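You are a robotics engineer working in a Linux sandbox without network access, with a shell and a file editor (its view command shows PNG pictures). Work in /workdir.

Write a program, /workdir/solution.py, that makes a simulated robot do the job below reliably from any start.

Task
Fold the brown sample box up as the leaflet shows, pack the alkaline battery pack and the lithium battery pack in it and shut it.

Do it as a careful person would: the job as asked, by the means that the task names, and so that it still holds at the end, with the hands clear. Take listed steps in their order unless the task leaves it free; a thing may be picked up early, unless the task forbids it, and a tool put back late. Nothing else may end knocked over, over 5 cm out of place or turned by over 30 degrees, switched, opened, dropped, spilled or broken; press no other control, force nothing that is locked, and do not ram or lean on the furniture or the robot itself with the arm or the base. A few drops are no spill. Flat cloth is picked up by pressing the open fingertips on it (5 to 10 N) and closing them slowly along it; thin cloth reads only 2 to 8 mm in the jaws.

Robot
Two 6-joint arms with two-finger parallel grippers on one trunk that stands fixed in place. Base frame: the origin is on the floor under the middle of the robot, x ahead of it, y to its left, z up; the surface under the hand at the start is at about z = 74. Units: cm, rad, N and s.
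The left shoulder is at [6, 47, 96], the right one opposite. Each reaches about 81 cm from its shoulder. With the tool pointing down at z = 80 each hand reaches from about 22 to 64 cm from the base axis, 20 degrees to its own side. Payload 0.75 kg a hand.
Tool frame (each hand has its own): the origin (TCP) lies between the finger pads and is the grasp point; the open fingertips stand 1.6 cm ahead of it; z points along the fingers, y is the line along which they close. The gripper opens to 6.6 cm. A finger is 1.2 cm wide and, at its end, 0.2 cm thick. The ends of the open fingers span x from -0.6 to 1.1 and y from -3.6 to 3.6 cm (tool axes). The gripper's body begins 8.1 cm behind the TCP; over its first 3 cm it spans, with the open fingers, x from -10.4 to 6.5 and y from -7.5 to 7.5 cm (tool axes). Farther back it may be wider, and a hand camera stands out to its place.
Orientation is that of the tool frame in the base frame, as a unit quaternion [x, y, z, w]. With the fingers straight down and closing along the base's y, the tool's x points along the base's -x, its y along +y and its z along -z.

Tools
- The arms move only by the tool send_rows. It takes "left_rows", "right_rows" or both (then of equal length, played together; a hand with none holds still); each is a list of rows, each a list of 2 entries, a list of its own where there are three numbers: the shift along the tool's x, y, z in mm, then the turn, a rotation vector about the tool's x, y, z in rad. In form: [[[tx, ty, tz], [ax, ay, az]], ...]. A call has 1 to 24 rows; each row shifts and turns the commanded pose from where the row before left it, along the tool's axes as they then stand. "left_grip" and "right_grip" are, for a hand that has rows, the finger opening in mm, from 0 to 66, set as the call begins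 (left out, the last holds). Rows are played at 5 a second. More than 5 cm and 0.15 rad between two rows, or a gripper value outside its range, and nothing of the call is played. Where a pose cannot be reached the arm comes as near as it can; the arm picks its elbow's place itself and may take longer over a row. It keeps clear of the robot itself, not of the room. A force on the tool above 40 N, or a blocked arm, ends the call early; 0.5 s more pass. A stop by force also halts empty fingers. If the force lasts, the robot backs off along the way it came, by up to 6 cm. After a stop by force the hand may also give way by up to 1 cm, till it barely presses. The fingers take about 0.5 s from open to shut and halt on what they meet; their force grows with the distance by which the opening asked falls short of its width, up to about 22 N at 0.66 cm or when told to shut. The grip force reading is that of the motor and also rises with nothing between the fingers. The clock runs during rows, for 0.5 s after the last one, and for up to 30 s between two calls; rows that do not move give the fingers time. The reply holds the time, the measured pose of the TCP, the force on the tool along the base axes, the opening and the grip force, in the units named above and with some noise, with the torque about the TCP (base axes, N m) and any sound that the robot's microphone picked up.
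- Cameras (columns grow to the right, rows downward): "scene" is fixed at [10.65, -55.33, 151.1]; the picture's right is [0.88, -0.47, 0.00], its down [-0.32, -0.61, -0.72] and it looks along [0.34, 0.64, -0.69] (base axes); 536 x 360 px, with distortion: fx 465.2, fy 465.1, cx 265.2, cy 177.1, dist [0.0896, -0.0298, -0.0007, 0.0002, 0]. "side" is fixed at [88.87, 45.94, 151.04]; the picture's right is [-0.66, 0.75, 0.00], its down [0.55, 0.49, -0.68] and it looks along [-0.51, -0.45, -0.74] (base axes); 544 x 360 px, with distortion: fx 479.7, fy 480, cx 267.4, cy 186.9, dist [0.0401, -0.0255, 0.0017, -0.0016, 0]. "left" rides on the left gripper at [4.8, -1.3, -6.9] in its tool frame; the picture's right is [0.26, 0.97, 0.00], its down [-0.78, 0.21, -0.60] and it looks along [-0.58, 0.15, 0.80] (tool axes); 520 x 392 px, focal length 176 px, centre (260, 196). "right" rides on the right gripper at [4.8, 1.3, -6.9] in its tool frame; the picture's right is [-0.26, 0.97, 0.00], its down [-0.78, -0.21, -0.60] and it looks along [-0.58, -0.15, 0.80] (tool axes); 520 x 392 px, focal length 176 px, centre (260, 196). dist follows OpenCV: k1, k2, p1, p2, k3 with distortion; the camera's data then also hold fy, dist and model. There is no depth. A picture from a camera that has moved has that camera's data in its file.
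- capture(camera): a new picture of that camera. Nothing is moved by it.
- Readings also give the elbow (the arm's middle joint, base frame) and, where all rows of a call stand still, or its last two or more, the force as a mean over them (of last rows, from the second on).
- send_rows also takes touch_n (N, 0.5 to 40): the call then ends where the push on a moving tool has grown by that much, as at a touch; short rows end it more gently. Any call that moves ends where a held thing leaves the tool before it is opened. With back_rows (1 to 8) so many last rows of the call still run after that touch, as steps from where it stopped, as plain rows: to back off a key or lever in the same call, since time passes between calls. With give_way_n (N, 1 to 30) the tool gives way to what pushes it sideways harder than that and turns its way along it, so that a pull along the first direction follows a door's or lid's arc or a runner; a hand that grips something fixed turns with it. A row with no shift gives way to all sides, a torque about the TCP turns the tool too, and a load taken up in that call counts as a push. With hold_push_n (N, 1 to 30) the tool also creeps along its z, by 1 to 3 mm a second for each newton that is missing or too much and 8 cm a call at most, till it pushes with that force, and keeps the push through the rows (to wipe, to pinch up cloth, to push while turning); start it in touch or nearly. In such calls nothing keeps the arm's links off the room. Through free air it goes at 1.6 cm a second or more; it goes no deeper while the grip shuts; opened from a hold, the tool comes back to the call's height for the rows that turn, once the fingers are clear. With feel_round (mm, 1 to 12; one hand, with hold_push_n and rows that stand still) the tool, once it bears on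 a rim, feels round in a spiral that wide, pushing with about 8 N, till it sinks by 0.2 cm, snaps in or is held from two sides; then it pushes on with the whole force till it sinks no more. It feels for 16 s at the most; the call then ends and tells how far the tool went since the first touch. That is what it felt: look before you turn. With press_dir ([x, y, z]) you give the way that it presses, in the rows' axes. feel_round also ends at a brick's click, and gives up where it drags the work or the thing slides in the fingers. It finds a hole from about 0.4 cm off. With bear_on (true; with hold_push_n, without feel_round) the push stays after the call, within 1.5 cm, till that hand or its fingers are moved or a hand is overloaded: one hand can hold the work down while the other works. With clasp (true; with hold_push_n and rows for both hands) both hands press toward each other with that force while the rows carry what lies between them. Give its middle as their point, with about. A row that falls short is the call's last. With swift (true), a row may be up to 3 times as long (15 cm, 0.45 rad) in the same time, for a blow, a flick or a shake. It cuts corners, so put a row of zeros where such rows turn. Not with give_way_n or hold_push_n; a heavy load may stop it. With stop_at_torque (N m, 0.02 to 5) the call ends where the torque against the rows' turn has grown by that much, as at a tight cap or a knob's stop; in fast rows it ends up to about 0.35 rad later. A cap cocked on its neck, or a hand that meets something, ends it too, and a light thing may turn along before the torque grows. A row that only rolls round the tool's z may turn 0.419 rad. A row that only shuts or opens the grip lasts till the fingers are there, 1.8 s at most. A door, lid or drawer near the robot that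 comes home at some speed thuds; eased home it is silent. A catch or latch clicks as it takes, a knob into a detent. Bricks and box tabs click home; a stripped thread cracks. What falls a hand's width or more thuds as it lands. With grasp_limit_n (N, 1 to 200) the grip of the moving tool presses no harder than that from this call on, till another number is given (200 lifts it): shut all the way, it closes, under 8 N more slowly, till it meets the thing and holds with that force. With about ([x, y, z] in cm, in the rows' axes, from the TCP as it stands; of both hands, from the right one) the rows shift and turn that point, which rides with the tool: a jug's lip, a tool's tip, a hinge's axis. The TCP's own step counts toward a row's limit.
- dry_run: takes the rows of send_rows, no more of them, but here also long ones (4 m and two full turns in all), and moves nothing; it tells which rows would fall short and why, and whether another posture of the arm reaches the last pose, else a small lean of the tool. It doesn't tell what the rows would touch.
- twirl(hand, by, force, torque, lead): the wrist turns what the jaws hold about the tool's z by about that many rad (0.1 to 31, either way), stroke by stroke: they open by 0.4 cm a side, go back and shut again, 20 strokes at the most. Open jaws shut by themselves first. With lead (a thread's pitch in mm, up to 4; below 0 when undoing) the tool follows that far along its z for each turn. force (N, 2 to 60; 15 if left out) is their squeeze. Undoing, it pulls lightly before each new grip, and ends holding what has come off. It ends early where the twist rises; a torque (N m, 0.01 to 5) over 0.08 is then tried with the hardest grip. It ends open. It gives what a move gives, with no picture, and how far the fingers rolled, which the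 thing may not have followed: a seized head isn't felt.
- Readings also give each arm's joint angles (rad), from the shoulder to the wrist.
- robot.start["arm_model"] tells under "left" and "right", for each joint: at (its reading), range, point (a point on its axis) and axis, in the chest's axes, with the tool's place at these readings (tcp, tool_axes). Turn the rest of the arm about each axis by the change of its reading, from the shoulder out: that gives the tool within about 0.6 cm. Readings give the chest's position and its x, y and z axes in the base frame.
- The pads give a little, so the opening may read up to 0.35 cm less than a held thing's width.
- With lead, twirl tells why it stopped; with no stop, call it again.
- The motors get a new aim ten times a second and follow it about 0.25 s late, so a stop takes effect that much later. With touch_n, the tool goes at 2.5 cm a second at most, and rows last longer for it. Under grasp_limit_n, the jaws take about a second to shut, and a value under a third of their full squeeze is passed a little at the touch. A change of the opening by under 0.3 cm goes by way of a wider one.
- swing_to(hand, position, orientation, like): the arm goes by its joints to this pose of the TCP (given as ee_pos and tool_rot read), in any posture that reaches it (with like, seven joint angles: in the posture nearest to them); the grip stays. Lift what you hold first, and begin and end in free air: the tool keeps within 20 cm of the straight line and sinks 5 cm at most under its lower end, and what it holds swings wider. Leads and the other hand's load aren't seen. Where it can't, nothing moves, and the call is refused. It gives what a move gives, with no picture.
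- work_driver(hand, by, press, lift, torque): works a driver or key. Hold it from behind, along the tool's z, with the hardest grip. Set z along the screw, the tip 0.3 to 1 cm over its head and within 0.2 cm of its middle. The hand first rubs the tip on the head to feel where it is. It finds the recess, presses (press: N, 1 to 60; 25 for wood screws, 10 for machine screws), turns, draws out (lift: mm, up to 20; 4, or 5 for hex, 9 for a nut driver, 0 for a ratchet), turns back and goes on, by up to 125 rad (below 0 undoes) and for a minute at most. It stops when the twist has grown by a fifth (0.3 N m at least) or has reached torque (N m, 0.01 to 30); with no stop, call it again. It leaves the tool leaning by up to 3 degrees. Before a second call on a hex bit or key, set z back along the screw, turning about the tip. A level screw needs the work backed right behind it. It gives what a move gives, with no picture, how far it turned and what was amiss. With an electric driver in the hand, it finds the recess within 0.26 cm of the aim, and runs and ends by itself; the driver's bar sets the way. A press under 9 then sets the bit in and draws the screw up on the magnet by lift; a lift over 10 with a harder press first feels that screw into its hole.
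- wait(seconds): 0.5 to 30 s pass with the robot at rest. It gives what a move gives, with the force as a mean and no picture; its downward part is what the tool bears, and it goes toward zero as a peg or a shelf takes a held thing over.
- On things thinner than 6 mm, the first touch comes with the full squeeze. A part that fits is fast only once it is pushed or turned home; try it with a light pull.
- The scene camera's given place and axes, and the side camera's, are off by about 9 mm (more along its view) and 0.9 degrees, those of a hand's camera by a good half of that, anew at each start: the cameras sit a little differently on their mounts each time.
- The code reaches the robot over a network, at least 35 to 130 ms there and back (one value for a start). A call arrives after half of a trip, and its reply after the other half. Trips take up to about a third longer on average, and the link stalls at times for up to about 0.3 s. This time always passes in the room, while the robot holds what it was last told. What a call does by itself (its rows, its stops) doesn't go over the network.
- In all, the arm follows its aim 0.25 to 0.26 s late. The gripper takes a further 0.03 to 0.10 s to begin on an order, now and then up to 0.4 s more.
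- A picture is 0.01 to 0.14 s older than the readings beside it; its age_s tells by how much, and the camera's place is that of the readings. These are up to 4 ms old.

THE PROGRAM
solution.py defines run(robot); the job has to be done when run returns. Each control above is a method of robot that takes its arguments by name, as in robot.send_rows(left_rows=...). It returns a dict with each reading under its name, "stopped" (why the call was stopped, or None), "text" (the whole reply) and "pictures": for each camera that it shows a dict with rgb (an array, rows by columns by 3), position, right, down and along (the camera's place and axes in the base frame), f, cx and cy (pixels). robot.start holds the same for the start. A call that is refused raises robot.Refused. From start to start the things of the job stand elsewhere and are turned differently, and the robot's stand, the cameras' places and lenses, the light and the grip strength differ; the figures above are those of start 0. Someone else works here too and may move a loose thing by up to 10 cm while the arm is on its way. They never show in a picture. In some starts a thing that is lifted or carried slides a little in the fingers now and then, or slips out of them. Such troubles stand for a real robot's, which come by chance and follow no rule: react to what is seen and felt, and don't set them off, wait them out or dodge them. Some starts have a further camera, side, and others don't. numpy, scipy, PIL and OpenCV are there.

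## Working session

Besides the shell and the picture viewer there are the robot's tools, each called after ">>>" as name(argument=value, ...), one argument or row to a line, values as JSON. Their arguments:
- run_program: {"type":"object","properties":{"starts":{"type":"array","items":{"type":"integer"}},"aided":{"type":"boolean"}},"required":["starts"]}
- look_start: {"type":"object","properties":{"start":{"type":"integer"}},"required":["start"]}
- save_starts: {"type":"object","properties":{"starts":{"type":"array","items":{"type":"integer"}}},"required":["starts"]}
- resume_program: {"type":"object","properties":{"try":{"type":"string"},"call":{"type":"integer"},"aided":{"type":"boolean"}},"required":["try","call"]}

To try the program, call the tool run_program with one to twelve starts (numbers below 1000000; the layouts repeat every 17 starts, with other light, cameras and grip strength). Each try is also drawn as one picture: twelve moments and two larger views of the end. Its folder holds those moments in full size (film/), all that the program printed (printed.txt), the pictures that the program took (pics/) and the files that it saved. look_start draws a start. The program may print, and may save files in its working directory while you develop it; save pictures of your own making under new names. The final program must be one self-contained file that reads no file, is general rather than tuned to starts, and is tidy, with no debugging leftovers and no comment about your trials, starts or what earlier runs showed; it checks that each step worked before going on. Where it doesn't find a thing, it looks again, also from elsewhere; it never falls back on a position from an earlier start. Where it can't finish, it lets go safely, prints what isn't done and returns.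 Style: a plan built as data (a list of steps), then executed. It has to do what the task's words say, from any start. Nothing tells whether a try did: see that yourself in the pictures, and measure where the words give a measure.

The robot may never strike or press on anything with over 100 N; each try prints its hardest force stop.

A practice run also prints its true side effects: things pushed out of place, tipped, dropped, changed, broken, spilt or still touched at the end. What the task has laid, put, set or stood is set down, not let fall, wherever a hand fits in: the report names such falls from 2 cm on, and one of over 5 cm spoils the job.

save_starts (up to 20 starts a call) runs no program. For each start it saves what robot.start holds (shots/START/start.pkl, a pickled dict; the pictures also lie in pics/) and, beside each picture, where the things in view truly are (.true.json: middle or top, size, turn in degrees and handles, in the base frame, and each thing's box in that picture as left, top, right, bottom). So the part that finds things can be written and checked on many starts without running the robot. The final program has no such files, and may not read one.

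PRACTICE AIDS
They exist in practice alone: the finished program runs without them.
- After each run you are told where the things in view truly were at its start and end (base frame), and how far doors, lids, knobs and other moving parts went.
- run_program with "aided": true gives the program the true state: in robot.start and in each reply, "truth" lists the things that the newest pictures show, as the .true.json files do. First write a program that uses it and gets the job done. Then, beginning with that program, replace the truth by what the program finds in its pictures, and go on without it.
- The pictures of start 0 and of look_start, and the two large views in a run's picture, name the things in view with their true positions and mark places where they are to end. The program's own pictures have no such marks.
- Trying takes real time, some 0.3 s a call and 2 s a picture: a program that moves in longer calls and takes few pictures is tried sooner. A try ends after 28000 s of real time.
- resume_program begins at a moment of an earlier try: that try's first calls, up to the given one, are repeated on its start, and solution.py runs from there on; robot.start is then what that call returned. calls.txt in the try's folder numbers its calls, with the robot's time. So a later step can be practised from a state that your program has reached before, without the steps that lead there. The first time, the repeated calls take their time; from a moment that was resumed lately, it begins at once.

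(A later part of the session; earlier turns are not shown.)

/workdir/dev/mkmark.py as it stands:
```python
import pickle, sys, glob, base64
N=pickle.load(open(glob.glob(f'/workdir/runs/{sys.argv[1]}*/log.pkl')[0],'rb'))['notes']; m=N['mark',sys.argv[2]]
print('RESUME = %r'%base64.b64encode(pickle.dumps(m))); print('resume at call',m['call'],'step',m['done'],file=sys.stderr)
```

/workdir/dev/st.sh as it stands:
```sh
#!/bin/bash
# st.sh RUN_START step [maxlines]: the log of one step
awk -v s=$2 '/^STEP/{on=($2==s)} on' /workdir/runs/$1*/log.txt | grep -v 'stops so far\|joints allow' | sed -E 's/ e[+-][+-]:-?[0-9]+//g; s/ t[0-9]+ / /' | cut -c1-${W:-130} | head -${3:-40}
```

```bash
cd /workdir/dev; W=170 ./st.sh 053_start34 24 70; grep -n 'JUMP\|UNSEEN' ../runs/053_start34/log.txt | head; cat ../runs/053_start34/printed.txt | cut -c1-200 | tail -20
```

```text
STEP 24 pack the lithium battery pack attempt 0 #532 37.8 1.0 -173 | F:89 T:92 I:87 B:26 P:67 s+:90 w+:88 s-:89 w-:89
   see blue 33.9 29.6 74.9 -2 tilt 2 w 6.55 ([33.1, 29.5, 74.9], 179.0, 0) #535
   see blue 34.0 29.6 74.9 -2 tilt 1 w 6.55 ([33.1, 29.5, 74.9], 179.0, 0) #537
  l 1.8 -29.0 3.2 e 0.1 -0.2 0.0 F 1 -2 -10 #540 37.8 1.0 -173 | F:89 T:92 I:87 B:26 P:67 s+:90 w+:88 s-:89 w-:89
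   carry blue 33.9 29.9 77.5 -2 tilt 1 w 4.95 ([33.0, 29.8, 77.7], 179.0, 1) #541
  l -3.2 -14.4 5.3 e 0.2 -0.3 -0.4 F 9 -9 0 #542 37.8 1.0 -173 | F:89 T:92 I:87 B:26 P:67 s+:90 w+:88 s-:89 w-:89
   carry blue 39.4 16.4 80.9 101 tilt 20 w 4.95 ([39.2, 16.2, 79.4], -84.0, 1) #543
   look UNSEEN 0.7 0.1 -1.3 err[T:-10 I:9] #544 37.8 1.0 -173 | F:89 T:92 I:87 B:26 P:67 s+:90 w+:88 s-:89 w-:89
   look 0.5 0.2 -1.1 err[T:-10 I:9] #548 37.8 1.0 -173 | F:89 T:92 I:87 B:26 P:67 s+:90 w+:88 s-:89 w-:89
  JUMP  [37.8, 1.0, 74.1] [35.5, -9.5, 74.1] #549
  JUMP alkaline [34.5, 0.5, 75.2] [32.5, -8.0, 75.2] #549
  l -3.0 1.2 3.8 e -0.2 -0.3 -0.2 F 14 -18 2 #549 35.5 -9.5 152 | F:89 T:92 I:87 B:27 P:67 s+:90 w+:88 s-:89 w-:89
   carry blue 42.0 1.5 80.2 92 tilt 13 w 4.95 ([41.1, 0.9, 77.9], -85.0, 21) #550
   look UNSEEN 2.8 10.7 33.9 err[T:-10 I:9] #551 35.5 -9.5 152 | F:89 T:92 I:87 B:27 P:67 s+:90 w+:88 s-:89 w-:89
   look UNSEEN 2.8 10.7 33.9 err[T:-10 I:9] #555 35.5 -9.5 152 | F:89 T:92 I:87 B:27 P:67 s+:90 w+:88 s-:89 w-:89
PRINT pack the lithium battery pack: the box is not where it was
  l -3.3 0.9 2.8 e -0.0 0.2 0.2 F -8 8 10 #556 35.5 -9.6 152 | F:89 T:92 I:87 B:27 P:67 s+:90 w+:88 s-:89 w-:89
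  l -3.3 0.9 2.1 e -0.0 0.4 0.9 F -6 6 15 #557 35.6 -9.6 151 | F:89 T:92 I:87 B:27 P:67 s+:90 w+:88 s-:89 w-:89
  l -3.3 0.9 1.3 e -0.1 0.5 1.6 F 8 -11 20 #558 35.6 -9.7 151 | F:89 T:92 I:87 B:27 P:67 s+:90 w+:88 s-:89 w-:89
  l -3.3 0.9 0.6 e -0.4 0.7 2.3 F 15 -20 21 #559 35.7 -9.8 151 | F:89 T:92 I:87 B:27 P:67 s+:90 w+:88 s-:89 w-:89
  l -3.3 0.9 0.1 e -0.5 1.0 2.8 F 14 -19 24 #560 35.8 -9.9 150 | F:90 T:92 I:87 B:27 P:67 s+:90 w+:88 s-:89 w-:89
  l -3.3 0.9 -0.2 e -0.5 1.1 3.0 F 15 -20 24 #561 35.9 -10.0 150 | F:90 T:92 I:87 B:27 P:67 s+:90 w+:88 s-:89 w-:89
  l -3.3 0.9 -0.5 e -0.7 1.2 3.3 F 17 -22 27 #562 35.9 -10.1 150 | F:91 T:92 I:87 B:27 P:67 s+:90 w+:88 s-:89 w-:89
   check UNSEEN 2.4 11.3 35.9 err[T:-10 I:9] #573 35.9 -10.1 150 | F:89 T:92 I:87 B:27 P:67 s+:90 w+:88 s-:89 w-:89
STEP 24 pack the lithium battery pack attempt 1 #573 35.9 -10.1 150 | F:89 T:92 I:87 B:27 P:67 s+:90 w+:88 s-:89 w-:89
   see blue 42.6 0.1 76.9 95 tilt 24 w 0.00 ([42.0, 0.1, 77.2], -84.0, 23) #578
  l 7.3 -14.8 4.0 e 1.1 -0.6 -1.6 F -15 6 -6 #579 35.9 -10.1 150 | F:89 T:92 I:87 B:27 P:67 s+:90 w+:88 s-:89 w-:89
   see blue 41.3 2.8 74.8 110 tilt 0 w 0.00 ([40.6, 2.8, 74.9], -69.0, 0) #588
  JUMP lithium  [40.6, 2.8, 74.9] [35.7, 9.0, 74.9] #589
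  l 9.8 -16.3 1.8 e 0.2 -0.3 0.1 F -14 6 5 #589 35.9 -10.1 150 | F:89 T:92 I:87 B:27 P:67 s+:90 w+:88 s-:89 w-:89
   see blue 35.4 8.5 75.0 110 tilt 1 w 0.00 ([34.8, 8.4, 74.9], -69.0, 0) #598
  JUMP lithium  [34.8, 8.4, 74.9] [30.4, 15.1, 74.9] #599
  l 17.4 -18.9 2.0 e 0.2 -0.2 -0.0 F -13 5 4 #599 35.9 -10.1 150 | F:89 T:92 I:87 B:27 P:67 s+:90 w+:88 s-:89 w-:89
   see blue 29.5 14.2 75.0 109 tilt 0 w 0.00 ([28.9, 14.0, 74.9], -70.0, 0) #608
  JUMP lithium  [28.9, 14.0, 74.9] [30.4, 21.8, 74.9] #609
  l 21.1 -24.7 2.1 e -0.0 -0.2 -0.1 F -9 5 4 #609 35.9 -10.1 150 | F:89 T:92 I:87 B:27 P:67 s+:90 w+:88 s-:89 w-:89
   see blue 30.1 20.8 75.0 121 tilt 2 w 0.00 ([29.4, 20.6, 74.9], -59.0, 0) #618
  JUMP lithium  [29.4, 20.6, 74.9] [27.8, 12.5, 74.9] #619
  l 18.8 -15.5 2.1 e -0.2 -0.0 -0.1 F 12 -10 16 #619 35.9 -10.1 150 | F:89 T:92 I:87 B:27 P:67 s+:90 w+:88 s-:89 w-:89
   see blue 30.8 14.1 75.1 110 tilt 1 w 0.00 ([30.2, 13.9, 74.9], -69.0, 0) #628
  JUMP lithium  [30.2, 13.9, 74.9] [28.9, 21.7, 74.9] #629
  l 22.2 -23.9 2.1 e 0.1 -0.2 -0.2 F -11 4 3 #629 35.9 -10.1 150 | F:89 T:92 I:87 B:27 P:67 s+:90 w+:88 s-:89 w-:89
   see blue 29.1 21.4 75.0 117 tilt 0 w 0.00 ([28.3, 21.2, 74.9], -62.0, 0) #638
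  JUMP lithium  [28.3, 21.2, 74.9] [32.0, 13.6, 74.9] #639
  l 15.8 -18.5 2.0 e -0.4 0.0 0.0 F 15 -7 19 #639 35.9 -10.1 150 | F:89 T:92 I:87 B:27 P:67 s+:90 w+:88 s-:89 w-:89
   see blue 34.2 14.7 74.8 113 tilt 2 w 0.00 ([33.5, 14.6, 74.9], -66.0, 0) #648
  JUMP lithium  [33.5, 14.6, 74.9] [27.3, 19.6, 74.6] #649
  l 22.4 -21.1 1.8 e 0.6 0.1 -0.1 F -6 5 2 #649 35.9 -10.1 150 | F:89 T:92 I:87 B:27 P:67 s+:90 w+:88 s-:89 w-:89
   see blue 29.7 21.5 75.0 111 tilt 5 w 0.00 ([29.0, 21.3, 74.9], -68.0, 0) #658
  JUMP lithium  [29.0, 21.3, 74.9] [27.5, 13.2, 74.8] #659
  l 19.3 -16.0 2.0 e -0.0 0.1 -0.1 F 13 -7 17 #659 35.9 -10.1 150 | F:89 T:92 I:87 B:27 P:67 s+:90 w+:88 s-:89 w-:89
   see blue 30.5 14.7 74.9 102 tilt 1 w 0.00 ([29.9, 14.5, 74.9], -77.0, 0) #668
  JUMP lithium  [29.9, 14.5, 74.9] [26.8, 22.2, 73.7] #669
  l 24.0 -23.1 1.9 e 0.9 -0.2 -0.7 F -6 4 -5 #669 35.9 -10.1 150 | F:89 T:92 I:87 B:27 P:67 s+:90 w+:88 s-:89 w-:89
PRINT pack the lithium battery pack: the blue pack cannot be gripped
   check 0.5 -0.0 -0.4 err[T:-8 I:7] #683 35.9 -10.1 150 | F:89 T:92 I:87 B:27 P:67 s+:90 w+:88 s-:89 w-:89
STEP 24 pack the lithium battery pack attempt 2 #683 35.9 -10.1 150 | F:89 T:92 I:87 B:27 P:67 s+:90 w+:88 s-:89 w-:89
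   see blue 29.0 23.5 75.1 104 tilt 2 w 0.00 ([28.2, 23.3, 74.9], -75.0, 0) #688
  JUMP lithium  [28.2, 23.3, 74.9] [28.4, 15.1, 74.9] #689
  l 19.4 -18.3 2.1 e -0.0 -0.2 -0.2 F 11 -8 14 #689 35.9 -10.1 150 | F:89 T:92 I:87 B:27 P:67 s+:90 w+:88 s-:89 w-:89
   see blue 31.4 16.8 75.0 97 tilt 3 w 0.00 ([30.6, 16.7, 74.9], -82.0, 0) #698
  JUMP lithium  [30.6, 16.7, 74.9] [25.6, 22.4, 0.9] #699
  !! 699 heard: thud
  l 24.8 -16.6 2.1 e 0.7 -0.2 -0.7 F -9 4 -5 #699 35.9 -10.1 150 | F:89 T:92 I:87 B:27 P:67 s+:90 w+:88 s-:89 w-:89
  !! 706 left hand out of reach, approached as far as the arm can: row 15 (row 15: the arm would meet the robot's body;
PRINT pack the lithium battery pack: a move was stopped: out of reach
   check 0.4 -0.0 -0.5 err[T:-7 I:7] #715 35.9 -10.1 150 | F:89 T:92 I:87 B:27 P:67 s+:90 w+:88 s-:89 w-:89
STEP 24 pack the lithium battery pack attempt 3 #715 35.9 -10.1 150 | F:89 T:92 I:87 B:27 P:67 s+:90 w+:88 s-:89 w-:89
   UNSEEN blue 27.0 51.5 75.0 90 tilt 0 w 0.00 ([25.6, 22.4, 0.9], -1.0, 180) #719
  !! 725 left hand out of reach, approached as far as the arm can: row 15 (row 15: the arm would meet the robot's body;
49:   look UNSEEN 0.4 0.2 -0.3 err[] #91 t150 38.3 1.2 -179 tilt6 | s+:6
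151:   look UNSEEN 0.6 -0.2 -0.2 err[e++:11 s-:-8 e--:-7] #360 t743 37.5 1.0 -179 | F:89 T:81 I:98 s+:88 e++:84 e+-:89 s-:88 e-+:89 e--:89
172:   look UNSEEN 1.5 0.0 -0.2 err[T:-14 I:13 B:-5 e--:-7] #415 t846 39.5 1.0 180 | F:89 T:92 I:87 B:36 s+:90 e++:88 e+-:90 s-:89 e-+:89 e--:89
237:   look UNSEEN 0.7 0.1 -1.3 err[T:-10 I:9 e--:-10] #544 t1084 37.8 1.0 -173 | F:89 T:92 I:87 B:26 P:67 s+:90 w+:88 e++:88 e+-:90 s-:89 w-:89 e-+:89 e--:89
239:  JUMP  [37.8, 1.0, 74.1] [35.5, -9.5, 74.1] #549
240:  JUMP alkaline [34.5, 0.5, 75.2] [32.5, -8.0, 75.2] #549
243:   look UNSEEN 2.8 10.7 33.9 err[T:-10 I:9 e--:-10] #551 t1090 35.5 -9.5 152 | F:89 T:92 I:87 B:27 P:67 s+:90 w+:88 e++:88 e+-:90 s-:89 w-:89 e-+:89 e--:89
244:   look UNSEEN 2.8 10.7 33.9 err[T:-10 I:9 e--:-10] #555 t1090 35.5 -9.5 152 | F:89 T:92 I:87 B:27 P:67 s+:90 w+:88 e++:88 e+-:90 s-:89 w-:89 e-+:89 e--:89
253:   check UNSEEN 2.4 11.3 35.9 err[T:-10 I:9 e--:-10] #573 t1113 35.9 -10.1 150 | F:89 T:92 I:87 B:27 P:67 s+:90 w+:88 e++:88 e+-:90 s-:89 w-:89 e-+:89 e--:89
258:  JUMP lithium  [40.6, 2.8, 74.9] [35.7, 9.0, 74.9] #589
pack the lithium battery pack: the box is not where it was
pack the lithium battery pack: the blue pack cannot be gripped
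pack the lithium battery pack: a move was stopped: out of reach
pack the lithium battery pack: a move was stopped: out of reach
pack the lithium battery pack: a move was stopped: out of reach
pack the lithium battery pack: a move was stopped: out of reach
STOPPED 6 attempts were in vain ['pack the lithium battery pack']
```

```bash
cd /workdir/dev; cat rec.py xlib.py build.sh
```

```text
import pickle, traceback, builtins, base64, copy
RESUME = None; SHADOW = True
np.set_printoptions(precision=2, suppress=True, linewidth=200)
LOGF = open('log.txt', 'w')
def say(*a):
    builtins.print(*a, file=LOGF, flush=True)
def print(*a):
    say('PRINT', *a); builtins.print(*[str(x)[:150] for x in a])
class Rec:
    """development wrapper: logs every call"""
    def __init__(s, robot):
        s._r = robot; s.start = robot.start; s.Refused = robot.Refused; s.log = [('start', {}, s._slim(robot.start))]; s.notes = {}; s.truth = {}; s.clock = 0; s.base = 0; s._t(robot.start)
    def _t(s, r):
        s.clock = r.get('clock', s.clock)
        s.fresh = {t['name'].replace('brown sample box', '').strip(): t for t in r.get('truth', [])}
        for n, t in s.fresh.items():
            o = s.truth.get(n)
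            if o and 'yaw' in t and 'centre' in t and t['centre'][2] < 75.3 and np.hypot(*np.subtract(t['centre'], o['centre'])[:2]) > 3.6: say('  JUMP', n[:8], o['centre'], t['centre'], '#%d' % (len(s.log) - 1 + s.base))
        s.truth.update(s.fresh); s.when = getattr(s, 'when', None) if 'when' in s.__dict__ else {}
        s.when.update({TRUE_NAME[n]: len(s.log) - 1 for n in s.fresh if n in TRUE_NAME})
    def _slim(s, r):
        o = {k: v for k, v in r.items() if k not in ('pictures',)}
        o['pictures'] = {c: dict(p) for c, p in r.get('pictures', {}).items()}
        for p in o['pictures'].values():
            p['rgb'] = cv2.imencode('.png', p['rgb'])[1]
        return o
    def __getattr__(s, n):
        def f(**kw):
            r = getattr(s._r, n)(**kw); s.log.append((n, kw, s._slim(r))); s._t(r); s.heard(r); return r
        return f
    def heard(s, r):
        for l in r.get('text', '').split('\n'):
            if l.strip() and not re.match(r'(left|right)(_| joint| elbow)|clock|chest|truth|pict|taken|stops so', l) and 'camera' not in l: say('  !!', len(s.log) - 1 + s.base, l[:110])
    def save(s):
        pickle.dump({'log': s.log, 'notes': s.notes}, open('log.pkl', 'wb'))
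    def hinges(s):
        return {TRUE_NAME[n]: t['now'] for n, t in s.truth.items() if n in TRUE_NAME and 'now' in t}
    def state(s):
        x = s.truth.get('')
        return '#%d t%.0f %s | %s' % (s.base + len(s.log) - 1, s.clock, x and '%.1f %.1f %.0f%s' % (*x['centre'][:2], x['yaw'], ' tilt%s' % x['tilt'] if x['tilt'] else ''), brief(s.hinges()))
def short(h): return {'front': 'F', 'top': 'T', 'inner': 'I', 'back': 'B', 'lid': 'L', 'flap': 'P'}[h] if isinstance(h, str) else h[0][0] + ''.join('+' if k > 0 else '-' for k in h[1:])
def brief(A): return ' '.join('%s:%.0f' % (short(h), A[h]) for h in HINGES if abs(A.get(h, 0)) > 2.5)
TRUE_NAME = {'front wall': 'front', 'wall top': 'top', 'inner wall': 'inner', 'back wall': 'back', 'lid': 'lid', 'lid flap': 'flap'}
for _n, _s in (('right', 1), ('left', -1)):
    TRUE_NAME.update({_n + ' side': ('side', _s), _n + ' lid wing': ('wing', _s), _n + ' front ear': ('ear', _s, -1), _n + ' back ear': ('ear', _s, 1)})
def true_box(T):
    t = T['']; yaw = np.radians(t['yaw']); c = np.array(t['centre'][:2])
    return c[0], c[1], yaw
def mkstance(d):
    a = Stance(EX); a.__dict__.update(d); return a
_view = Rig.view
def _numbered(s, camera):
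    v = _view(s, camera); v.call = len(s.robot.log) - 1; return v
Rig.view = _numbered
_Job = Job
class Job(_Job):
    """logging job; with truth and SHADOW, large errors of sight are logged and put right"""
    def restore(s, st):
        rig, r = s.rig, s.rig.robot
        rig.world.x, rig.world.cov, rig.world.packs = st['x'], st['cov'], st['packs']; r.base = st['call']; r.truth = dict(st['truth'], **r.truth)
        for h in HANDS: rig.arms[h].__dict__.update(st[h])
        s.share_out(); s.room = st['room']; s.holding = {h: (mkstance(a), p) for h, (a, p) in st['holding'].items()}
    def mark(s, index):
        r = s.rig.robot; st = dict(r.start); st['pictures'] = {c: {k: v for k, v in p.items() if k != 'rgb'} for c, p in st['pictures'].items()}
        d = {'start': st, 'x': s.world.x.copy(), 'cov': s.world.cov.copy(), 'packs': dict(s.world.packs), 'call': r.base + len(r.log) - 1, 'truth': dict(r.truth), 'holding': {h: (dict(a.__dict__), p) for h, (a, p) in s.holding.items()}, 'room': s.room, 'done': index, 'stowed': dict(s.world.stowed)}
        for h in HANDS: d[h] = {k: np.copy(v) for k, v in s.rig.arms[h].__dict__.items() if isinstance(v, np.ndarray)}
        r.notes['mark', str(d['call'])] = d
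    def take_in(s, views, outcomes=({},), doubt=1.0, spread=9.0):
        r, w = s.rig.robot, s.world; prior = (w.x.copy(), w.cov.copy(), dict(w.packs))
        ok = _Job.take_in(s, views, outcomes, doubt, spread)
        r.notes['see', len(r.log) - 1] = dict(prior=prior, views=[(v.call, v.camera) for v in views], outcomes=outcomes, doubt=doubt, spread=spread, x=w.x.copy(), ok=ok, truth=r.hinges(), box=r.truth.get(''), step=s.words)
        A, T = w.angles(), r.hinges(); b = w.part('box')
        if T:
            t = true_box(r.truth); bad = {h: A[h] - T[h] for h in T if abs(A[h] - T[h]) > 4}
            say('   %s%s %.1f %.1f %.1f' % ('check' if len(outcomes) > 1 else 'look', '' if ok else ' UNSEEN', b[0] - t[0], b[1] - t[1], (np.degrees(b[5] - t[2]) + 180) % 360 - 180), 'err[%s]' % brief(bad), r.state())
            if SHADOW:
                for h, e in bad.items():
                    if abs(e) > 12 and r.when.get(h, -9) >= views[-1].call - 1: say('   BAD', short(h)); w.expect(h, T[h], 3)
        else: say('   %s%s %.1f %.1f %.1f #%d t%.0f |' % ('check' if len(outcomes) > 1 else 'look', '' if ok else ' UNSEEN', b[0], b[1], np.degrees(b[5]), r.base + len(r.log) - 1, r.clock), brief(A))
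        return ok
    def tell_pack(s, what, colour):
        r = s.rig.robot; p = s.world.packs[colour]; t = r.truth.get({'red': 'alkaline', 'blue': 'lithium'}[colour] + ' battery pack'); yaw = np.degrees(np.arctan2(p[1, 0], p[0, 0]))
        r.notes['pack', len(r.log) - 1] = dict(x=s.world.x.copy(), colour=colour, place=p, what=what)
        say('   %s %s %.1f %.1f %.1f %.0f tilt %.0f w %.2f' % (what, colour, *p[:3, 3], yaw, np.degrees(np.arccos(min(p[2, 2], 1))), s.rig.widths['left']), t and (t['centre'], t['yaw'], t['tilt']), '#%d' % (r.base + len(r.log) - 1))
    def see_pack(s, colour):
        ok = _Job.see_pack(s, colour); s.tell_pack('see' if ok else 'UNSEEN', colour); return ok
    def carry(s, colour, *p):
        _Job.carry(s, colour, *p); s.tell_pack('carry', colour)
    def follow(s, hand, *aims, **kw):
        _Job.follow(s, hand, *aims, **kw)
        if not kw.get('free') and not aims[-1].by_joints and any(a.press.any() for a in aims): s.tell(hand, aims)
    def braced(s, hand, *aims):
        _Job.braced(s, hand, *aims); s.tell(hand, aims)
    def tell(s, hand, aims):
        B = s.world.box(); tip = lambda t: apply(inverse(B) @ t, [PAD_X, 0, TIP_Z]); a = aims[-1]
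        say(' ', hand[0], '%.1f %.1f %.1f e %.1f %.1f %.1f F %.0f %.0f %.0f' % (*tip(a.tool), *(tip(s.rig.tool(hand)) - tip(a.tool)), *(B[:3, :3].T @ s.rig.reply[hand + '_ft_force'])), s.rig.robot.state())
    words = 'survey'
def run(robot):
    robot = Rec(robot); first = 0
    try:
        if RESUME:
            st = pickle.loads(base64.b64decode(RESUME)); robot.start = dict(st['start'], **{k: v for k, v in robot.start.items() if k != 'pictures'})
            job = Job(Rig(robot)); job.restore(st); first = FIRST if FIRST is not None else st['done']; job.world.stowed = st.get('stowed', {})
        else:
            job = Job(Rig(robot)); job.survey(); say('room', job.room, job.world.part('box'), robot.state()); job.make_way()
        plan = make_plan()
        for i, step in enumerate(plan):
            def action(job, f=step.action, i=i, step=step):
                job.mark(i); job.words = step.words; say('STEP', i, step.words, 'attempt', job.attempt, robot.state()); f[0](job, *f[1:]); robot.save()
            def check(job, f=step.check, i=i):
                global_first[0] = global_first[0] if i < global_first[0] else 0
                return i < global_first[0] or i >= STOP or f[0](job, *f[1:])
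            step.action, step.check = (action,), (check,)
        global_first = [first]; todo = []
        try: execute(job, plan, todo); print('DONE', robot.state())
        except Failed as e: print('STOPPED', e, todo[:1]); job.release()
        job.mark(STOP); job.all_views()
    except Exception: say(traceback.format_exc()); builtins.print(traceback.format_exc()[-120:])
    finally: robot.save()
#!/bin/bash
# usage: [R="run mark"] build.sh files...
cd /workdir/dev; cat [a-z]_*.py rec.py "$@" > ../solution.py
if [ -n "$R" ]; then python3 mkmark.py $R >> ../solution.py; fi
echo "STOP = ${STOP:-99}; FIRST = ${FIRST:-None}; $X" >> ../solution.py
python3 -m py_compile ../solution.py; date
```

```bash
cd /workdir/dev; cat d_fit.py; cat ov.py
```

```text
# ---------------------------------------------------------------- seeing the box

GRID = 20


def flat_labels():
    """A map of the flat blank: which panel lies at each place, or -1."""
    labels = np.full((50 * GRID, 28 * GRID), -1, np.int32)
    for i, outline in [(i, PANELS[n][3]) for i, n in enumerate(NAMES)] + [(-1, slot) for slot in SLOTS]:
        corners = np.round(((np.array(outline) + [14, 18]) * GRID - 0.5) * 16).astype(np.int32)
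        cv2.fillPoly(labels, [corners], i, shift=4)
    return labels


LABELS = flat_labels()


def label_at(points):
    cells = np.clip(np.nan_to_num((points[..., :2] + [14, 18]) * GRID), 0, [28 * GRID - 1, 50 * GRID - 1]).astype(int)
    return LABELS[cells[..., 1], cells[..., 0]]


def blank_edges():
    """Points along all panels' edges: place, tangent, outward way, panel, and the panel joined there or -1."""
    rows = []
    for i, name in enumerate(NAMES):
        for outline in [PANELS[name][3]] + (SLOTS if name == "floor" else []):
            corners = np.c_[np.array(outline, float), np.zeros(len(outline))]
            for a, b in zip(corners, np.roll(corners, -1, 0)):
                count = int(np.linalg.norm(b - a) / 0.4)
                for share in (np.arange(count) + 0.5) / max(count, 1) if count > 1 else ():
                    point, tangent = a + share * (b - a), unit(b - a)
                    out = np.cross(tangent, EZ)
                    out = -out if label_at(point + 0.1 * out) == i else out
                    rows.append((point, tangent, out, i, label_at(point + 0.1 * out)))
    return [np.array(column) for column in zip(*rows)]


EDGE_POINTS, EDGE_TANGENTS, EDGE_OUT, EDGE_PANEL, EDGE_JOINED = blank_edges()
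CARRIED_BY = np.array([[hinge in lineage(name) for hinge in HINGES] for name in NAMES])


def first_hit(poses, eye, points):
    """For rays from the eye through points: the first panel hit (or -1), and how far along (1 at the point)."""
    panel, share = np.full(len(points), -1), np.full(len(points), np.inf)
    for i, name in enumerate(NAMES):
        back = inverse(poses[name])
        origin, rays = apply(back, eye), (points - eye) @ back[:3, :3].T
        face = CARD if origin[2] > CARD / 2 else 0
        t = (face - origin[2]) / np.where(np.abs(rays[:, 2]) < 1e-9, 1e-9, rays[:, 2])
        hit = (t > 0) & (t < share) & (label_at(origin + t[:, None] * rays) == i)
        panel[hit], share[hit] = i, t[hit]
    return panel, share


def gripper_hulls(width):
    """Convex pieces that cover a gripper, in its tool frame: two fingers, the body and its bracket."""
    def slab(xs, ys, z):
        return [(x, y, z) for x in xs for y in ys]
    fingers = [slab((-0.15, 0.9), (s * width / 2, s * (width / 2 + 0.2)), TIP_Z)
               + slab((-2.3, 2.1), (s * width / 2, s * (width / 2 + 2.8)), -4.0)
               + slab((-2.3, 2.1), (s * width / 2, s * (width / 2 + 2.8)), -8.1) for s in (1, -1)]
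    body = slab((-4, 4), (-7.5, 7.5), -8.1) + slab((-4, 4), (-7.5, 7.5), -11) + slab((-4, 4), (-3, 3), -22)
    bracket = slab((-10.4, -4), (-2.5, 2.5), -7.5) + slab((-10.4, -4), (-2.5, 2.5), -13)
    return [np.array(piece) for piece in fingers + [body, bracket]]


def covered(world, view, packs=(), margin=4):
    """The part of a picture that the grippers, the forearms and these packs may cover."""
    mask = np.zeros(view.grey.shape, np.uint8)
    to_camera = inverse(world.camera(view))
    pieces = [apply(to_camera @ pack, PACK_CORNERS) for pack in packs]
    cube = np.array([(x, y, z) for x in (-1, 1) for y in (-1, 1) for z in (-1, 1)])
    for hand in HANDS:
        hulls = gripper_hulls(view.widths[hand])
        if hand == view.camera:
            pieces += [apply(inverse(world.mount(hand)), hull) for hull in hulls[:2]]
        else:
            tool = to_camera @ world.tool(hand, view.joints[hand])
            joints = apply(to_camera, world.chains[hand].links(view.joints[hand])[1])
            pieces += [apply(tool, hull) for hull in hulls]
            pieces += [np.vstack([joints[a] + 3.5 * cube, joints[b] + 3.5 * cube]) for a, b in ((1, 2), (2, 4))]
    for piece in pieces:
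        dense = np.concatenate([(piece[:, None] * t + piece * (1 - t)).reshape(-1, 3) for t in (0, 0.15, 0.3, 0.5)])
        dense = dense[dense[:, 2] > 1]
        if len(dense):
            cv2.fillConvexPoly(mask, cv2.convexHull(np.clip(view.pixels(dense), -3000, 3000).round().astype(np.int32)), 1)
    return cv2.dilate(mask, np.ones((2 * margin + 1,) * 2))


class Edges:
    """The box's edges that a view should show in a given state."""

    def __init__(self, world, view, x, mask):
        self.view, self.mask = view, mask
        self.to_camera = inverse(world.camera(view, x)) @ world.box(x)
        self.poses = poses = panel_poses(world.angles(x))
        eye = inverse(self.to_camera)[:3, 3]
        stack = np.array([poses[name] for name in NAMES])
        height = ((eye - stack[:, :3, 3]) * stack[:, :3, 2]).sum(1) - CARD / 2
        keep = EDGE_JOINED < EDGE_PANEL
        panel, joined = EDGE_PANEL[keep], EDGE_JOINED[keep]
        rots = stack[panel, :3, :3]
        flat = EDGE_POINTS[keep] + CARD * (height[panel] > 0)[:, None] * EZ
        points, tangents, out = (np.einsum("nij,nj->ni", rots, v) for v in (flat, EDGE_TANGENTS[keep], EDGE_OUT[keep]))
        points += stack[panel, :3, 3]
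        pixels, normals = edge_normals(view, self.to_camera, points, tangents, out)
        distance = np.linalg.norm(points - eye, axis=1)
        depth = apply(self.to_camera, points)[:, 2]
        across = np.cross(tangents, (points - eye) / distance[:, None])
        across *= np.sign((across * out).sum(1))[:, None] / (np.linalg.norm(across, axis=1)[:, None] + 1e-9)
        beyond, beyond_at = first_hit(poses, eye, points + 0.2 * across)
        front_at = first_hit(poses, eye, points - 0.05 * across)[1]
        seen = (depth > 3) & view.inside(pixels) & (sample(mask, pixels) == 0)
        seen &= (np.minimum(front_at, beyond_at) > 1 - 0.6 / distance)
        bend = (rots[:, :, 2] * stack[joined, :3, 2]).sum(1)
        crease = (joined >= 0) & (bend > cosd(12)) & (height[panel] > 0)
        kind = np.where(crease, CREASE, np.where(beyond < 0, OUTLINE, SEAM))
        lengths = np.linalg.norm(view.pixels(apply(self.to_camera, points + 0.4 * tangents)) - pixels, axis=1)
        self.points, self.pixels, self.normals, self.panel, self.kind, self.depth, self.lengths = (
            a[seen] for a in (points, pixels, normals, panel, kind, depth, lengths))

    def strength(self, offsets):
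        """How well the picture shows each edge at these offsets along its normal; 1 is barely."""
        view, normals = self.view, self.normals[:, None]
        line = self.pixels[:, None] + normals * offsets[:, None]
        step = np.abs(sample(view.grey, line - normals) - sample(view.grey, line + normals))
        within, beyond = (sample(view.brownness, line + side * normals) for side in (-2.5, 2.5))
        outline = sample(view.warmth, line - normals) - sample(view.warmth, line + normals)
        outline *= (within > 0.33) & (beyond < 0.65 * within)
        wide = np.clip(0.3 * view.lens["f"] / self.depth, 1.5, 6)[:, None, None] * normals
        valley = np.minimum(sample(view.grey, line - wide), sample(view.grey, line + wide)) - sample(view.grey, line)
        kind = self.kind[:, None]
        strength = np.where(kind == OUTLINE, outline / 9, np.where(kind == CREASE, valley / 3, step / 5))
        return strength * view.inside(line) * (sample(self.mask, line) == 0)

    def jacobian(self, world, x):
        """How each edge moves along its normal with the state."""
        view, jac = self.view, np.zeros((len(self.points), len(x)))
        in_camera = apply(self.to_camera, self.points)
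        pull = np.stack([((view.pixels(in_camera + 1e-3 * e) - self.pixels) * self.normals).sum(1) / 1e-3
                         for e in np.eye(3)], 1) @ self.to_camera[:3, :3]
        wrench = np.c_[pull, np.cross(self.points, pull)]
        keys = ["box", "jitter", view.camera] + [(view.camera, k) for k in ("offsets", "sag") if view.camera in HANDS]
        back = inverse(self.to_camera)
        for i in np.concatenate([world.index[key] for key in keys]):
            y = x + 1e-5 * (np.arange(len(x)) == i)
            moved = back @ inverse(world.camera(view, y)) @ world.box(y)
            jac[:, i] = wrench @ np.r_[moved[:3, 3], moved[2, 1], moved[0, 2], moved[1, 0]] / 1e-5
        for k, name in enumerate(HINGES):
            t = self.poses[name]
            axis = t[:3, :3] @ PANELS[name][2]
            twist = np.r_[np.cross(apply(t, hinge_point(name)), axis), axis] * np.pi / 180
            jac[:, world.index["hinges"][k]] = wrench @ twist * CARRIED_BY[self.panel, k]
        return jac


OUTLINE, CREASE, SEAM = range(3)


def fit_box(world, view, x=None):
    """Fit the model to a picture. Gives the state, its covariance and the share of the edges that were found."""
    world.reset(world.index["jitter"], 0, world.spreads["jitter"])
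    mask = covered(world, view, world.packs.values())
    x = world.x.copy() if x is None else x
    cov, share = world.cov, 0.0
    for limit in (30, 24, 16, 10, 6, 4, 3, 2.5):
        edges = Edges(world, view, x, mask)
        if len(edges.points) < 25:
            return x, cov, 0.0
        jac = edges.jacobian(world, x)
        doubt = np.sqrt(np.einsum("ni,ij,nj->n", jac, world.cov, jac))
        reach = np.clip(2.5 * doubt, 2.5, limit)
        offsets = np.arange(-limit, limit + 0.01, 0.25)
        strength = np.minimum(edges.strength(offsets), np.inf if limit < 8 else 4)
        strength = strength * (np.abs(offsets) <= reach[:, None]) * (1 - 0.4 * (offsets / reach[:, None]) ** 2 * (limit > 4))
        miss = -offsets[strength.argmax(1)]
        found = (strength.max(1) > 1) & (np.abs(miss) < reach - 0.2) & ((edges.kind == OUTLINE) | (reach < 8))
        spread = np.hypot(1.2, 0.15 * view.lens["f"] / edges.depth) * np.where(edges.kind == OUTLINE, 1, 1.5)
        residuals = miss
        for _ in range(3):
            weights = found / spread ** 2 / (1 + (residuals / np.maximum(reach / 4, 0.8)) ** 2)
            new, cov = world.step(x, jac, miss, weights)
            residuals = miss + jac @ (new - x)
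        x = new
        sure = edges.kind == OUTLINE
        share = (found & (np.abs(residuals) < 1.5))[sure].sum() / max(sure.sum(), 20)
    return x, cov, share


def agreement(world, view, x):
    """The pixels that speak for a state, less those against: brown where it has card, edges where it has them."""
    mask = covered(world, view, world.packs.values())
    edges = Edges(world, view, x, mask)
    back = inverse(edges.to_camera)
    pixels = np.stack(np.meshgrid(*[np.arange(2, size, 4) for size in view.size]), -1).reshape(-1, 2)
    pixels = pixels[(sample(mask, pixels) == 0) & (sample(view.grey, pixels) > 25)]
    on_card = first_hit(edges.poses, back[:3, 3], apply(back, view.rays(pixels)))[0] >= 0
    brown = sample(view.coloured("brown").astype(np.uint8), pixels[on_card]) > 0
    found = edges.strength(np.arange(-1.5, 1.6, 0.5)).max(1, initial=0) > 1
    return 16 * np.where(brown, 1, -1).sum() + (np.array([6, 2, 5])[edges.kind] * edges.lengths * np.where(found, 1, -1)).sum()


def weigh(world, views, suppose):
    """Fit the views after suppose() has changed the state. Gives the agreement, the best share found and the state."""
    kept = world.x.copy(), world.cov.copy()
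    suppose()
    total, best = 0.0, 0.0
    for view in views:
        x, cov, share = fit_box(world, view)
        total, best = total + agreement(world, view, x), max(best, share)
        if share > 0.4:
            world.x, world.cov = x, cov
    state, (world.x, world.cov) = (world.x, world.cov), kept
    return total, best, state


# ---------------------------------------------------------------- searching the table

CELL = 0.5
MAP = np.stack(np.meshgrid(np.arange(5, 80, CELL), np.arange(-70, 70, CELL), indexing="ij"), -1)
PACK = np.array([10.8, 5.0, 1.9])
PACK_CORNERS = np.array([(x, y, z) for z in (1, -1) for x, y in ((1, 1), (1, -1), (-1, -1), (-1, 1))]) * PACK / 2


def from_above(world, view, colour, height):
    """A map of a level plane: 1 where the view shows the colour, -1 where it shows another, 0 where it is blind."""
    points = apply(inverse(world.camera(view)), np.dstack([MAP, np.full(MAP.shape[:2], TABLE_Z + height)]))
    pixels = view.pixels(points)
    seen = view.inside(pixels) & (points[..., 2] > 3) & (sample(covered(world, view), pixels) == 0)
    found = (sample(view.coloured(colour).astype(np.float32), pixels) > 0.5).astype(np.uint8)
    found = cv2.morphologyEx(found, cv2.MORPH_CLOSE, np.ones((5, 5)))
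    return seen * (2 * found.astype(np.float32) - 1)


def matches(evidence, outlines, rim):
    """For each place on the map, the area that speaks for these outlines there and for a rim of another colour."""
    half = int((max(np.abs(outline).max() for outline in outlines) + rim) / CELL) + 2
    shape = np.zeros((2 * half + 1,) * 2, np.uint8)
    for outline in outlines:
        cv2.fillPoly(shape, [np.round(8 * (outline[:, 1::-1] / CELL + half)).astype(np.int32)], 1, shift=3)
    shape = 2 * shape.astype(np.float32) - cv2.dilate(shape, np.ones((2 * int(rim / CELL) + 1,) * 2))
    return CELL ** 2 * cv2.filter2D(evidence, -1, shape, borderType=cv2.BORDER_CONSTANT)


def peak(scores, yaws):
    k, i, j = np.unravel_index(scores.argmax(), scores.shape)
    return (*MAP[i, j], yaws[k])


def find_box(world, views, yaws):
    """Search the views for the box in its present shape, at these turns. Tells whether it was found beyond doubt."""
    poses, centre = panel_poses(world.angles()), world.box()[:3, 3]
    panels = [apply(poses[name], np.c_[PANELS[name][3], np.zeros(len(PANELS[name][3]))]) for name in NAMES]
    scores = np.zeros((len(yaws), *MAP.shape[:2]), np.float32)
    for view in views:
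        evidence, eye = from_above(world, view, "brown", 0), world.camera(view)[:3, 3] - centre
        for score, yaw in zip(scores, yaws):
            turned = [panel @ turn(yaw * EZ).T for panel in panels]
            score += matches(evidence, [eye + (p - eye) / np.maximum(1 - p[:, 2:] / eye[2], 0.4) for p in turned], 2.5)
    first = peak(scores, yaws)
    reverse = np.cos(yaws - first[2]) < 0
    places = [first] + ([peak(scores[reverse], yaws[reverse])] if reverse.any() else [])
    results = [weigh(world, views, lambda place=place: world.place_box(*place, 1.5, 0.06)) for place in places]
    results.sort(key=lambda result: -result[1])
    if results[0][1] < 0.15 + max([0.5] + [result[1] for result in results[1:]]):
        return False
    world.x, world.cov = results[0][2]
    return True


def find_pack(world, views, colour):
    """The pose of a pack that lies flat, from the view that shows it best, or None."""
    yaws, best, place = np.radians(np.arange(0, 180, 6)), 25.0, None
    within = (np.abs(MAP - [44, 5]) < [25, 52]).all(2)
    for view in views:
        evidence = from_above(world, view, colour, PACK[2] - 0.3)
        evidence = np.maximum(evidence, 0.2 * evidence)
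        scores = np.array([matches(evidence, [PACK_CORNERS[:4] @ turn(yaw * EZ).T], 2.0) * within for yaw in yaws])
        if scores.max() > best:
            best, (x, y, yaw) = scores.max(), peak(scores, yaws)
            place = pose((x, y, TABLE_Z + PACK[2] / 2), turn(yaw * EZ))
    return place


def fit_pack(world, view, colour, place, spreads):
    """Fit a pack's pose to its outline; spreads tell how far it may be off along and about its axes. None if unseen."""
    to_camera, spreads = inverse(world.camera(view)), np.array(spreads)

    def outline(shift):
        pixels = view.pixels(apply(to_camera @ place @ nudge(shift * spreads), PACK_CORNERS))
        return pixels[cv2.convexHull(pixels.astype(np.float32), returnPoints=False)[:, 0]]

    def beyond(shift, points):
        corners = outline(shift)
        normals = (np.roll(corners, -1, 0) - corners)[:, ::-1] * [1, -1]
        return (((points[:, None] - corners) * normals).sum(2) / (np.linalg.norm(normals, axis=1) + 1e-9)).max(1)

    blob = cv2.medianBlur(view.coloured(colour).astype(np.uint8), 3)
    points = np.argwhere(blob)[:, ::-1]
    points = points[beyond(np.zeros(6), points) < 1.8 * view.lens["f"] / apply(to_camera, place[:3, 3])[2]]
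    if len(points) < 150:
        return None
    rim = np.zeros_like(blob)
    cv2.polylines(rim, [cv2.convexHull(points.astype(np.int32))], True, 1)
    points = np.argwhere(rim & cv2.dilate(blob, np.ones((3, 3))) & (covered(world, view, margin=2) == 0))[:, ::-1]
    points, shift = points[view.inside(points)], np.zeros(6)
    for scale in (6, 2, 1) if len(points) > 60 else ():
        shift = least_squares(lambda shift: np.r_[0.3 * beyond(shift, points), shift], shift, loss="cauchy", f_scale=0.3 * scale).x
    if (np.abs(beyond(shift, points)) < 2.5).sum() < max(60, 0.6 * len(points)):
        return None
    return place @ nudge(shift * spreads)

# ov.py RUN index: replay a take_in; overlays of the result
from devlib import *
L,N=load(sys.argv[1]); k=int(sys.argv[2]); n=N['see',k]
st=[v for kk,v in N.items() if kk[0]=='mark'][0]['start']; w=World(st); w.x,w.cov,w.packs=n['prior']
views=[view_of(L[c][2],cam) for c,cam in n['views']]; print(n['step'],n['views'],n['box'] and n['box']['centre'],w.part('box'))
for o in n['outcomes']:
    def sup():
        w.box_may_have_moved(.4*n['doubt'],.02*n['doubt']); w.hinges_may_have_turned(n['doubt'])
        for h,a in o.items(): w.expect(h,a,n.get('spread',9))
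    for m in range(1,len(views)+1):
        t,s,(x,c)=weigh(w,views[:m],sup); print(m,round(t),round(s,2),w.part('box',x)[[0,1]],[round(w.angles(x)[h]) for h in o],end=' | ')
    print()
sheet([overlay(w,v,n['x'],2) for v in views[:2]],2)
```

```bash
cd /workdir/dev; cat c_world.py; grep -h ' carry ' ../runs/053_*/log.txt | awk '{ if ($8>3) print }' | head -30; grep -h ' carry ' ../runs/053_*/log.txt | wc -l
```

```text
# ---------------------------------------------------------------- what the robot knows

def hand_camera_mount(hand):
    s = 1 if hand == "right" else -1
    right, along = unit([-0.2567 * s, 0.9665, 0]), unit([-0.5772, -0.1534 * s, 0.8021])
    down = unit(np.cross(along, right))
    return pose([4.75, 1.3 * s, -6.93], np.column_stack([np.cross(down, along), down, along]))


class View:
    """One picture, with its lens and the arm's readings when it was taken."""

    def __init__(self, camera, picture, joints, widths):
        self.camera, self.lens, self.joints, self.widths = camera, picture, joints, widths
        self.rgb = picture["rgb"].astype(np.float32)
        self.size = np.array(self.rgb.shape[1::-1])
        self.grey = gaussian_filter(self.rgb.mean(2), 0.7)
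        self.warmth = gaussian_filter(self.rgb[..., 0] - self.rgb[..., 2], 0.7)
        self.brownness = self.warmth / (self.grey + 10)
        tint = -np.diff(np.log(gaussian_filter(self.rgb, (0.7, 0.7, 0)) + 6))
        plain = (np.abs(tint - [0, 0.08]) < [0.1, 0.14]).all(2) & (self.grey > 55)
        self.tint = tint - (np.median(tint[plain], 0) if plain.sum() > 2000 else [0, 0.08])

    def coloured(self, colour):
        """The pixels of a colour, told by red over green and green over blue against the grey table."""
        a, b = self.tint[..., 0], self.tint[..., 1]
        if colour == "brown":
            return (a + b > 0.27) & (a > 0.1) & (a < 0.55) & (b > 0.1) & (b < 0.65)
        return a - 1.5 * np.maximum(b, 0) > 0.2 if colour == "red" else (b < -0.17) & (a < 0.03)

    def pixels(self, points):
        """Pixels of points that are given in the camera's frame."""
        lens = self.lens
        depth = np.maximum(points[..., 2], 0.3)
        x, y = points[..., 0] / depth, points[..., 1] / depth
        if "dist" in lens:
            k1, k2, p1, p2, k3 = lens["dist"]
            r = np.minimum(x * x + y * y, 1.5)
            g = 1 + r * (k1 + r * (k2 + r * k3))
            x, y = x * g + 2 * p1 * x * y + p2 * (r + 2 * x * x), y * g + p1 * (r + 2 * y * y) + 2 * p2 * x * y
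        return np.stack([lens["cx"] + lens["f"] * x, lens["cy"] + lens.get("fy", lens["f"]) * y], -1)

    def rays(self, pixels):
        centre, focal = [self.lens["cx"], self.lens["cy"]], self.lens["f"]
        rays = np.c_[(pixels - centre) / focal, np.ones(len(pixels))]
        rays[:, :2] += (pixels - self.pixels(rays)) / focal
        return rays

    def inside(self, pixels, margin=3):
        return ((pixels > margin) & (pixels < self.size - 1 - margin)).all(-1)


def sample(image, pixels):
    return map_coordinates(image, [pixels[..., 1], pixels[..., 0]], order=1, mode="nearest")


class World:
    """A Kalman filter over the arms' and cameras' errors, the box's pose and its hinges; and the packs' poses."""

    def __init__(self, start):
        self.chains = {hand: Chain(start, hand) for hand in HANDS}
        self.fixed = {name: pose(p["position"], Rotation.from_matrix(
            np.column_stack([p["right"], p["down"], p["along"]])).as_matrix())
            for name, p in start["pictures"].items() if name not in HANDS}
        spreads = {"box": [5, 5, 0.15, 0.001, 0.001, 0.3], "hinges": [0.2] * len(HINGES),
                   "jitter": [0.05] * 3 + [0.002] * 3}
        for hand in HANDS:
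            spreads[hand, "offsets"] = [0.025, 0.02, 0.02, 0.05, 0.04, 0.05]
            spreads[hand, "sag"] = [1e-4, 0.015, 0.015, 0.02, 0.02, 1e-4]
            spreads[hand] = [0.4, 0.4, 0.6] + [0.007] * 3
        for name in self.fixed:
            spreads[name] = [0.7, 0.7, 1.2] + [0.012] * 3
        ends = np.cumsum([len(s) for s in spreads.values()])
        self.index = {key: np.arange(end - len(s), end) for (key, s), end in zip(spreads.items(), ends)}
        self.spreads, self.packs, self.stowed = spreads, {}, {}
        self.x = np.zeros(ends[-1])
        self.cov = np.diag(np.concatenate(list(spreads.values())) ** 2)

    def reset(self, index, values, spreads):
        self.x[index] = values
        self.cov[index, :] = self.cov[:, index] = 0
        self.cov[index, index] = np.square(spreads)

    def place_box(self, x, y, yaw, shift=3.0, twist=0.15):
        self.reset(self.index["box"][[0, 1, 5]], [x, y, yaw], [shift, shift, twist])

    def box_may_have_moved(self, shift, twist):
        index = self.index["box"][[0, 1, 5]]
        self.cov[index, index] += np.square([shift, shift, twist])

    def hinges_may_have_turned(self, spread):
        index = self.index["hinges"]
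        self.cov[index, index] += spread ** 2

    def expect(self, name, angle, spread):
        self.reset(self.index["hinges"][[HINGES.index(name)]], [angle], [spread])

    def part(self, key, x=None):
        return (self.x if x is None else x)[self.index[key]]

    def angles(self, x=None):
        return dict(zip(HINGES, self.part("hinges", x)))

    def box(self, x=None):
        b = self.part("box", x)
        return pose(b[:3] + TABLE_Z * EZ, turn([b[3], b[4], 0]) @ turn(b[5] * EZ))

    def joint_errors(self, hand, q, x=None):
        return self.part((hand, "offsets"), x) + self.part((hand, "sag"), x) * self.chains[hand].weight_levers(q)

    def tool(self, hand, q, x=None):
        """Where the tool truly is at these readings."""
        return self.chains[hand].forward(q + self.joint_errors(hand, q, x))

    def readings_for(self, hand, target, q):
        """The readings, near q, at which the tool truly is at target, and the miss."""
        errors = self.joint_errors(hand, q)
        true, miss = self.chains[hand].solve(target, q + errors)
        return true - self.joint_errors(hand, true - errors), miss

    def mount(self, hand, x=None):
        return hand_camera_mount(hand) @ nudge(self.part(hand, x))

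    def camera(self, view, x=None):
        name = view.camera
        if name in HANDS:
            t = self.tool(name, view.joints[name], x) @ self.mount(name, x)
        else:
            t = self.fixed[name] @ nudge(self.part(name, x))
        return t @ nudge(self.part("jitter", x))

    def step(self, x, jac, residuals, weights):
        """One Gauss-Newton step from x, with the filter's state as the prior."""
        info = jac.T @ (jac * weights[:, None])
        cov = np.linalg.solve(np.eye(len(x)) + self.cov @ info, self.cov)
        return self.x + cov @ (info @ (x - self.x) - jac.T @ (weights * residuals)), (cov + cov.T) / 2


def finger_edges(width):
    """Points on the fingers' outline as the hand camera sees it, their tangents, and a point within."""
    points, tangents, within = [], [], []
    for s in (1, -1):
        near = np.array([TIP_X + TIP_HALF, s * (width / 2 - 0.04), TIP_Z])
        far = near - 2 * TIP_HALF * EX
        up_near, up_far = np.array([0.189, s * 0.477, -1]), np.array([-0.332, s * 0.084, -1])
        for a, b in ((0.8 * near + 0.2 * far, 0.2 * near + 0.8 * far), (near + 0.3 * up_near, near + 2.2 * up_near),
                     (far + 0.3 * up_far, far + 2.8 * up_far)):
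            points += list(np.linspace(a, b, 10))
            tangents += [b - a] * 10
            within += [(near + far + up_near + up_far) / 2] * 10
    return np.array(points), np.array(tangents), np.array(within)


def edge_normals(view, to_camera, points, tangents, outward):
    """Pixels of edge points, and the edges' normals in the picture."""
    pixels = view.pixels(apply(to_camera, points))
    along = view.pixels(apply(to_camera, points + 0.02 * tangents)) - pixels
    normals = along[:, ::-1] * [1, -1] / (np.linalg.norm(along, axis=1)[:, None] + 1e-9)
    out = view.pixels(apply(to_camera, points + 0.02 * outward)) - pixels
    return pixels, normals * np.where((out * normals).sum(1) < 0, -1, 1)[:, None]


def calibrate_mount(world, view):
    """Find how a hand camera sits on its gripper from the open fingers in its picture."""
    hand = view.camera
    points, tangents, within = finger_edges(view.widths[hand])
    light = gaussian_filter(view.rgb.max(2), 0.6)
    shade = np.log(light + 25)
    to_camera = inverse(hand_camera_mount(hand))
    _, normals = edge_normals(view, to_camera, points, tangents, points - within)
    sideways = np.arange(-1.6, 1.6, 0.08)
    shifts = np.stack(np.meshgrid(sideways, sideways, np.arange(-2, 2.1, 0.25)), -1).reshape(-1, 3)
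    pixels = view.pixels(apply(to_camera, points) - shifts[:, None])
    contrast = sample(shade, pixels + 2.5 * normals) - sample(shade, pixels - 2.5 * normals)
    x = world.x.copy()
    x[world.index[hand][:3]] = shifts[np.minimum(contrast, 0.5).mean(1).argmax()]
    for reach in (6, 4, 3, 2, 2):
        pixels, normals = edge_normals(view, inverse(world.mount(hand, x)), points, tangents, points - within)
        offsets = np.arange(-reach, reach + 0.01, 0.1)
        line = pixels[:, None] + normals[:, None] * offsets[:, None]
        rise = sample(light, line + normals[:, None]) - sample(light, line - normals[:, None])
        miss = -offsets[rise.argmax(1)]
        jac = np.zeros((len(points), len(x)))
        for i in world.index[hand]:
            moved = view.pixels(apply(inverse(world.mount(hand, x + 1e-4 * (np.arange(len(x)) == i))), points))
            jac[:, i] = ((moved - pixels) * normals).sum(1) / 1e-4
        found = rise.max(1) > 10
        x, cov = world.step(x, jac, miss, found / (1 + (3 * miss / reach) ** 2) / 0.7 ** 2)
    if np.mean(found & (np.abs(miss) < 0.8)) < 0.7:
        return False
    world.x, world.cov = x, cov
    return True


   carry blue 39.4 16.4 80.9 101 tilt 20 w 4.95 ([39.2, 16.2, 79.4], -84.0, 1) #543
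   carry blue 42.0 1.5 80.2 92 tilt 13 w 4.95 ([41.1, 0.9, 77.9], -85.0, 21) #550
   carry red 34.5 1.4 79.5 -87 tilt 6 w 4.96 ([34.4, 1.3, 79.2], 93.0, 1) #473
   carry red 35.7 0.7 79.1 -88 tilt 5 w 4.96 ([35.1, 0.7, 79.3], 92.0, 6) #476
135
```

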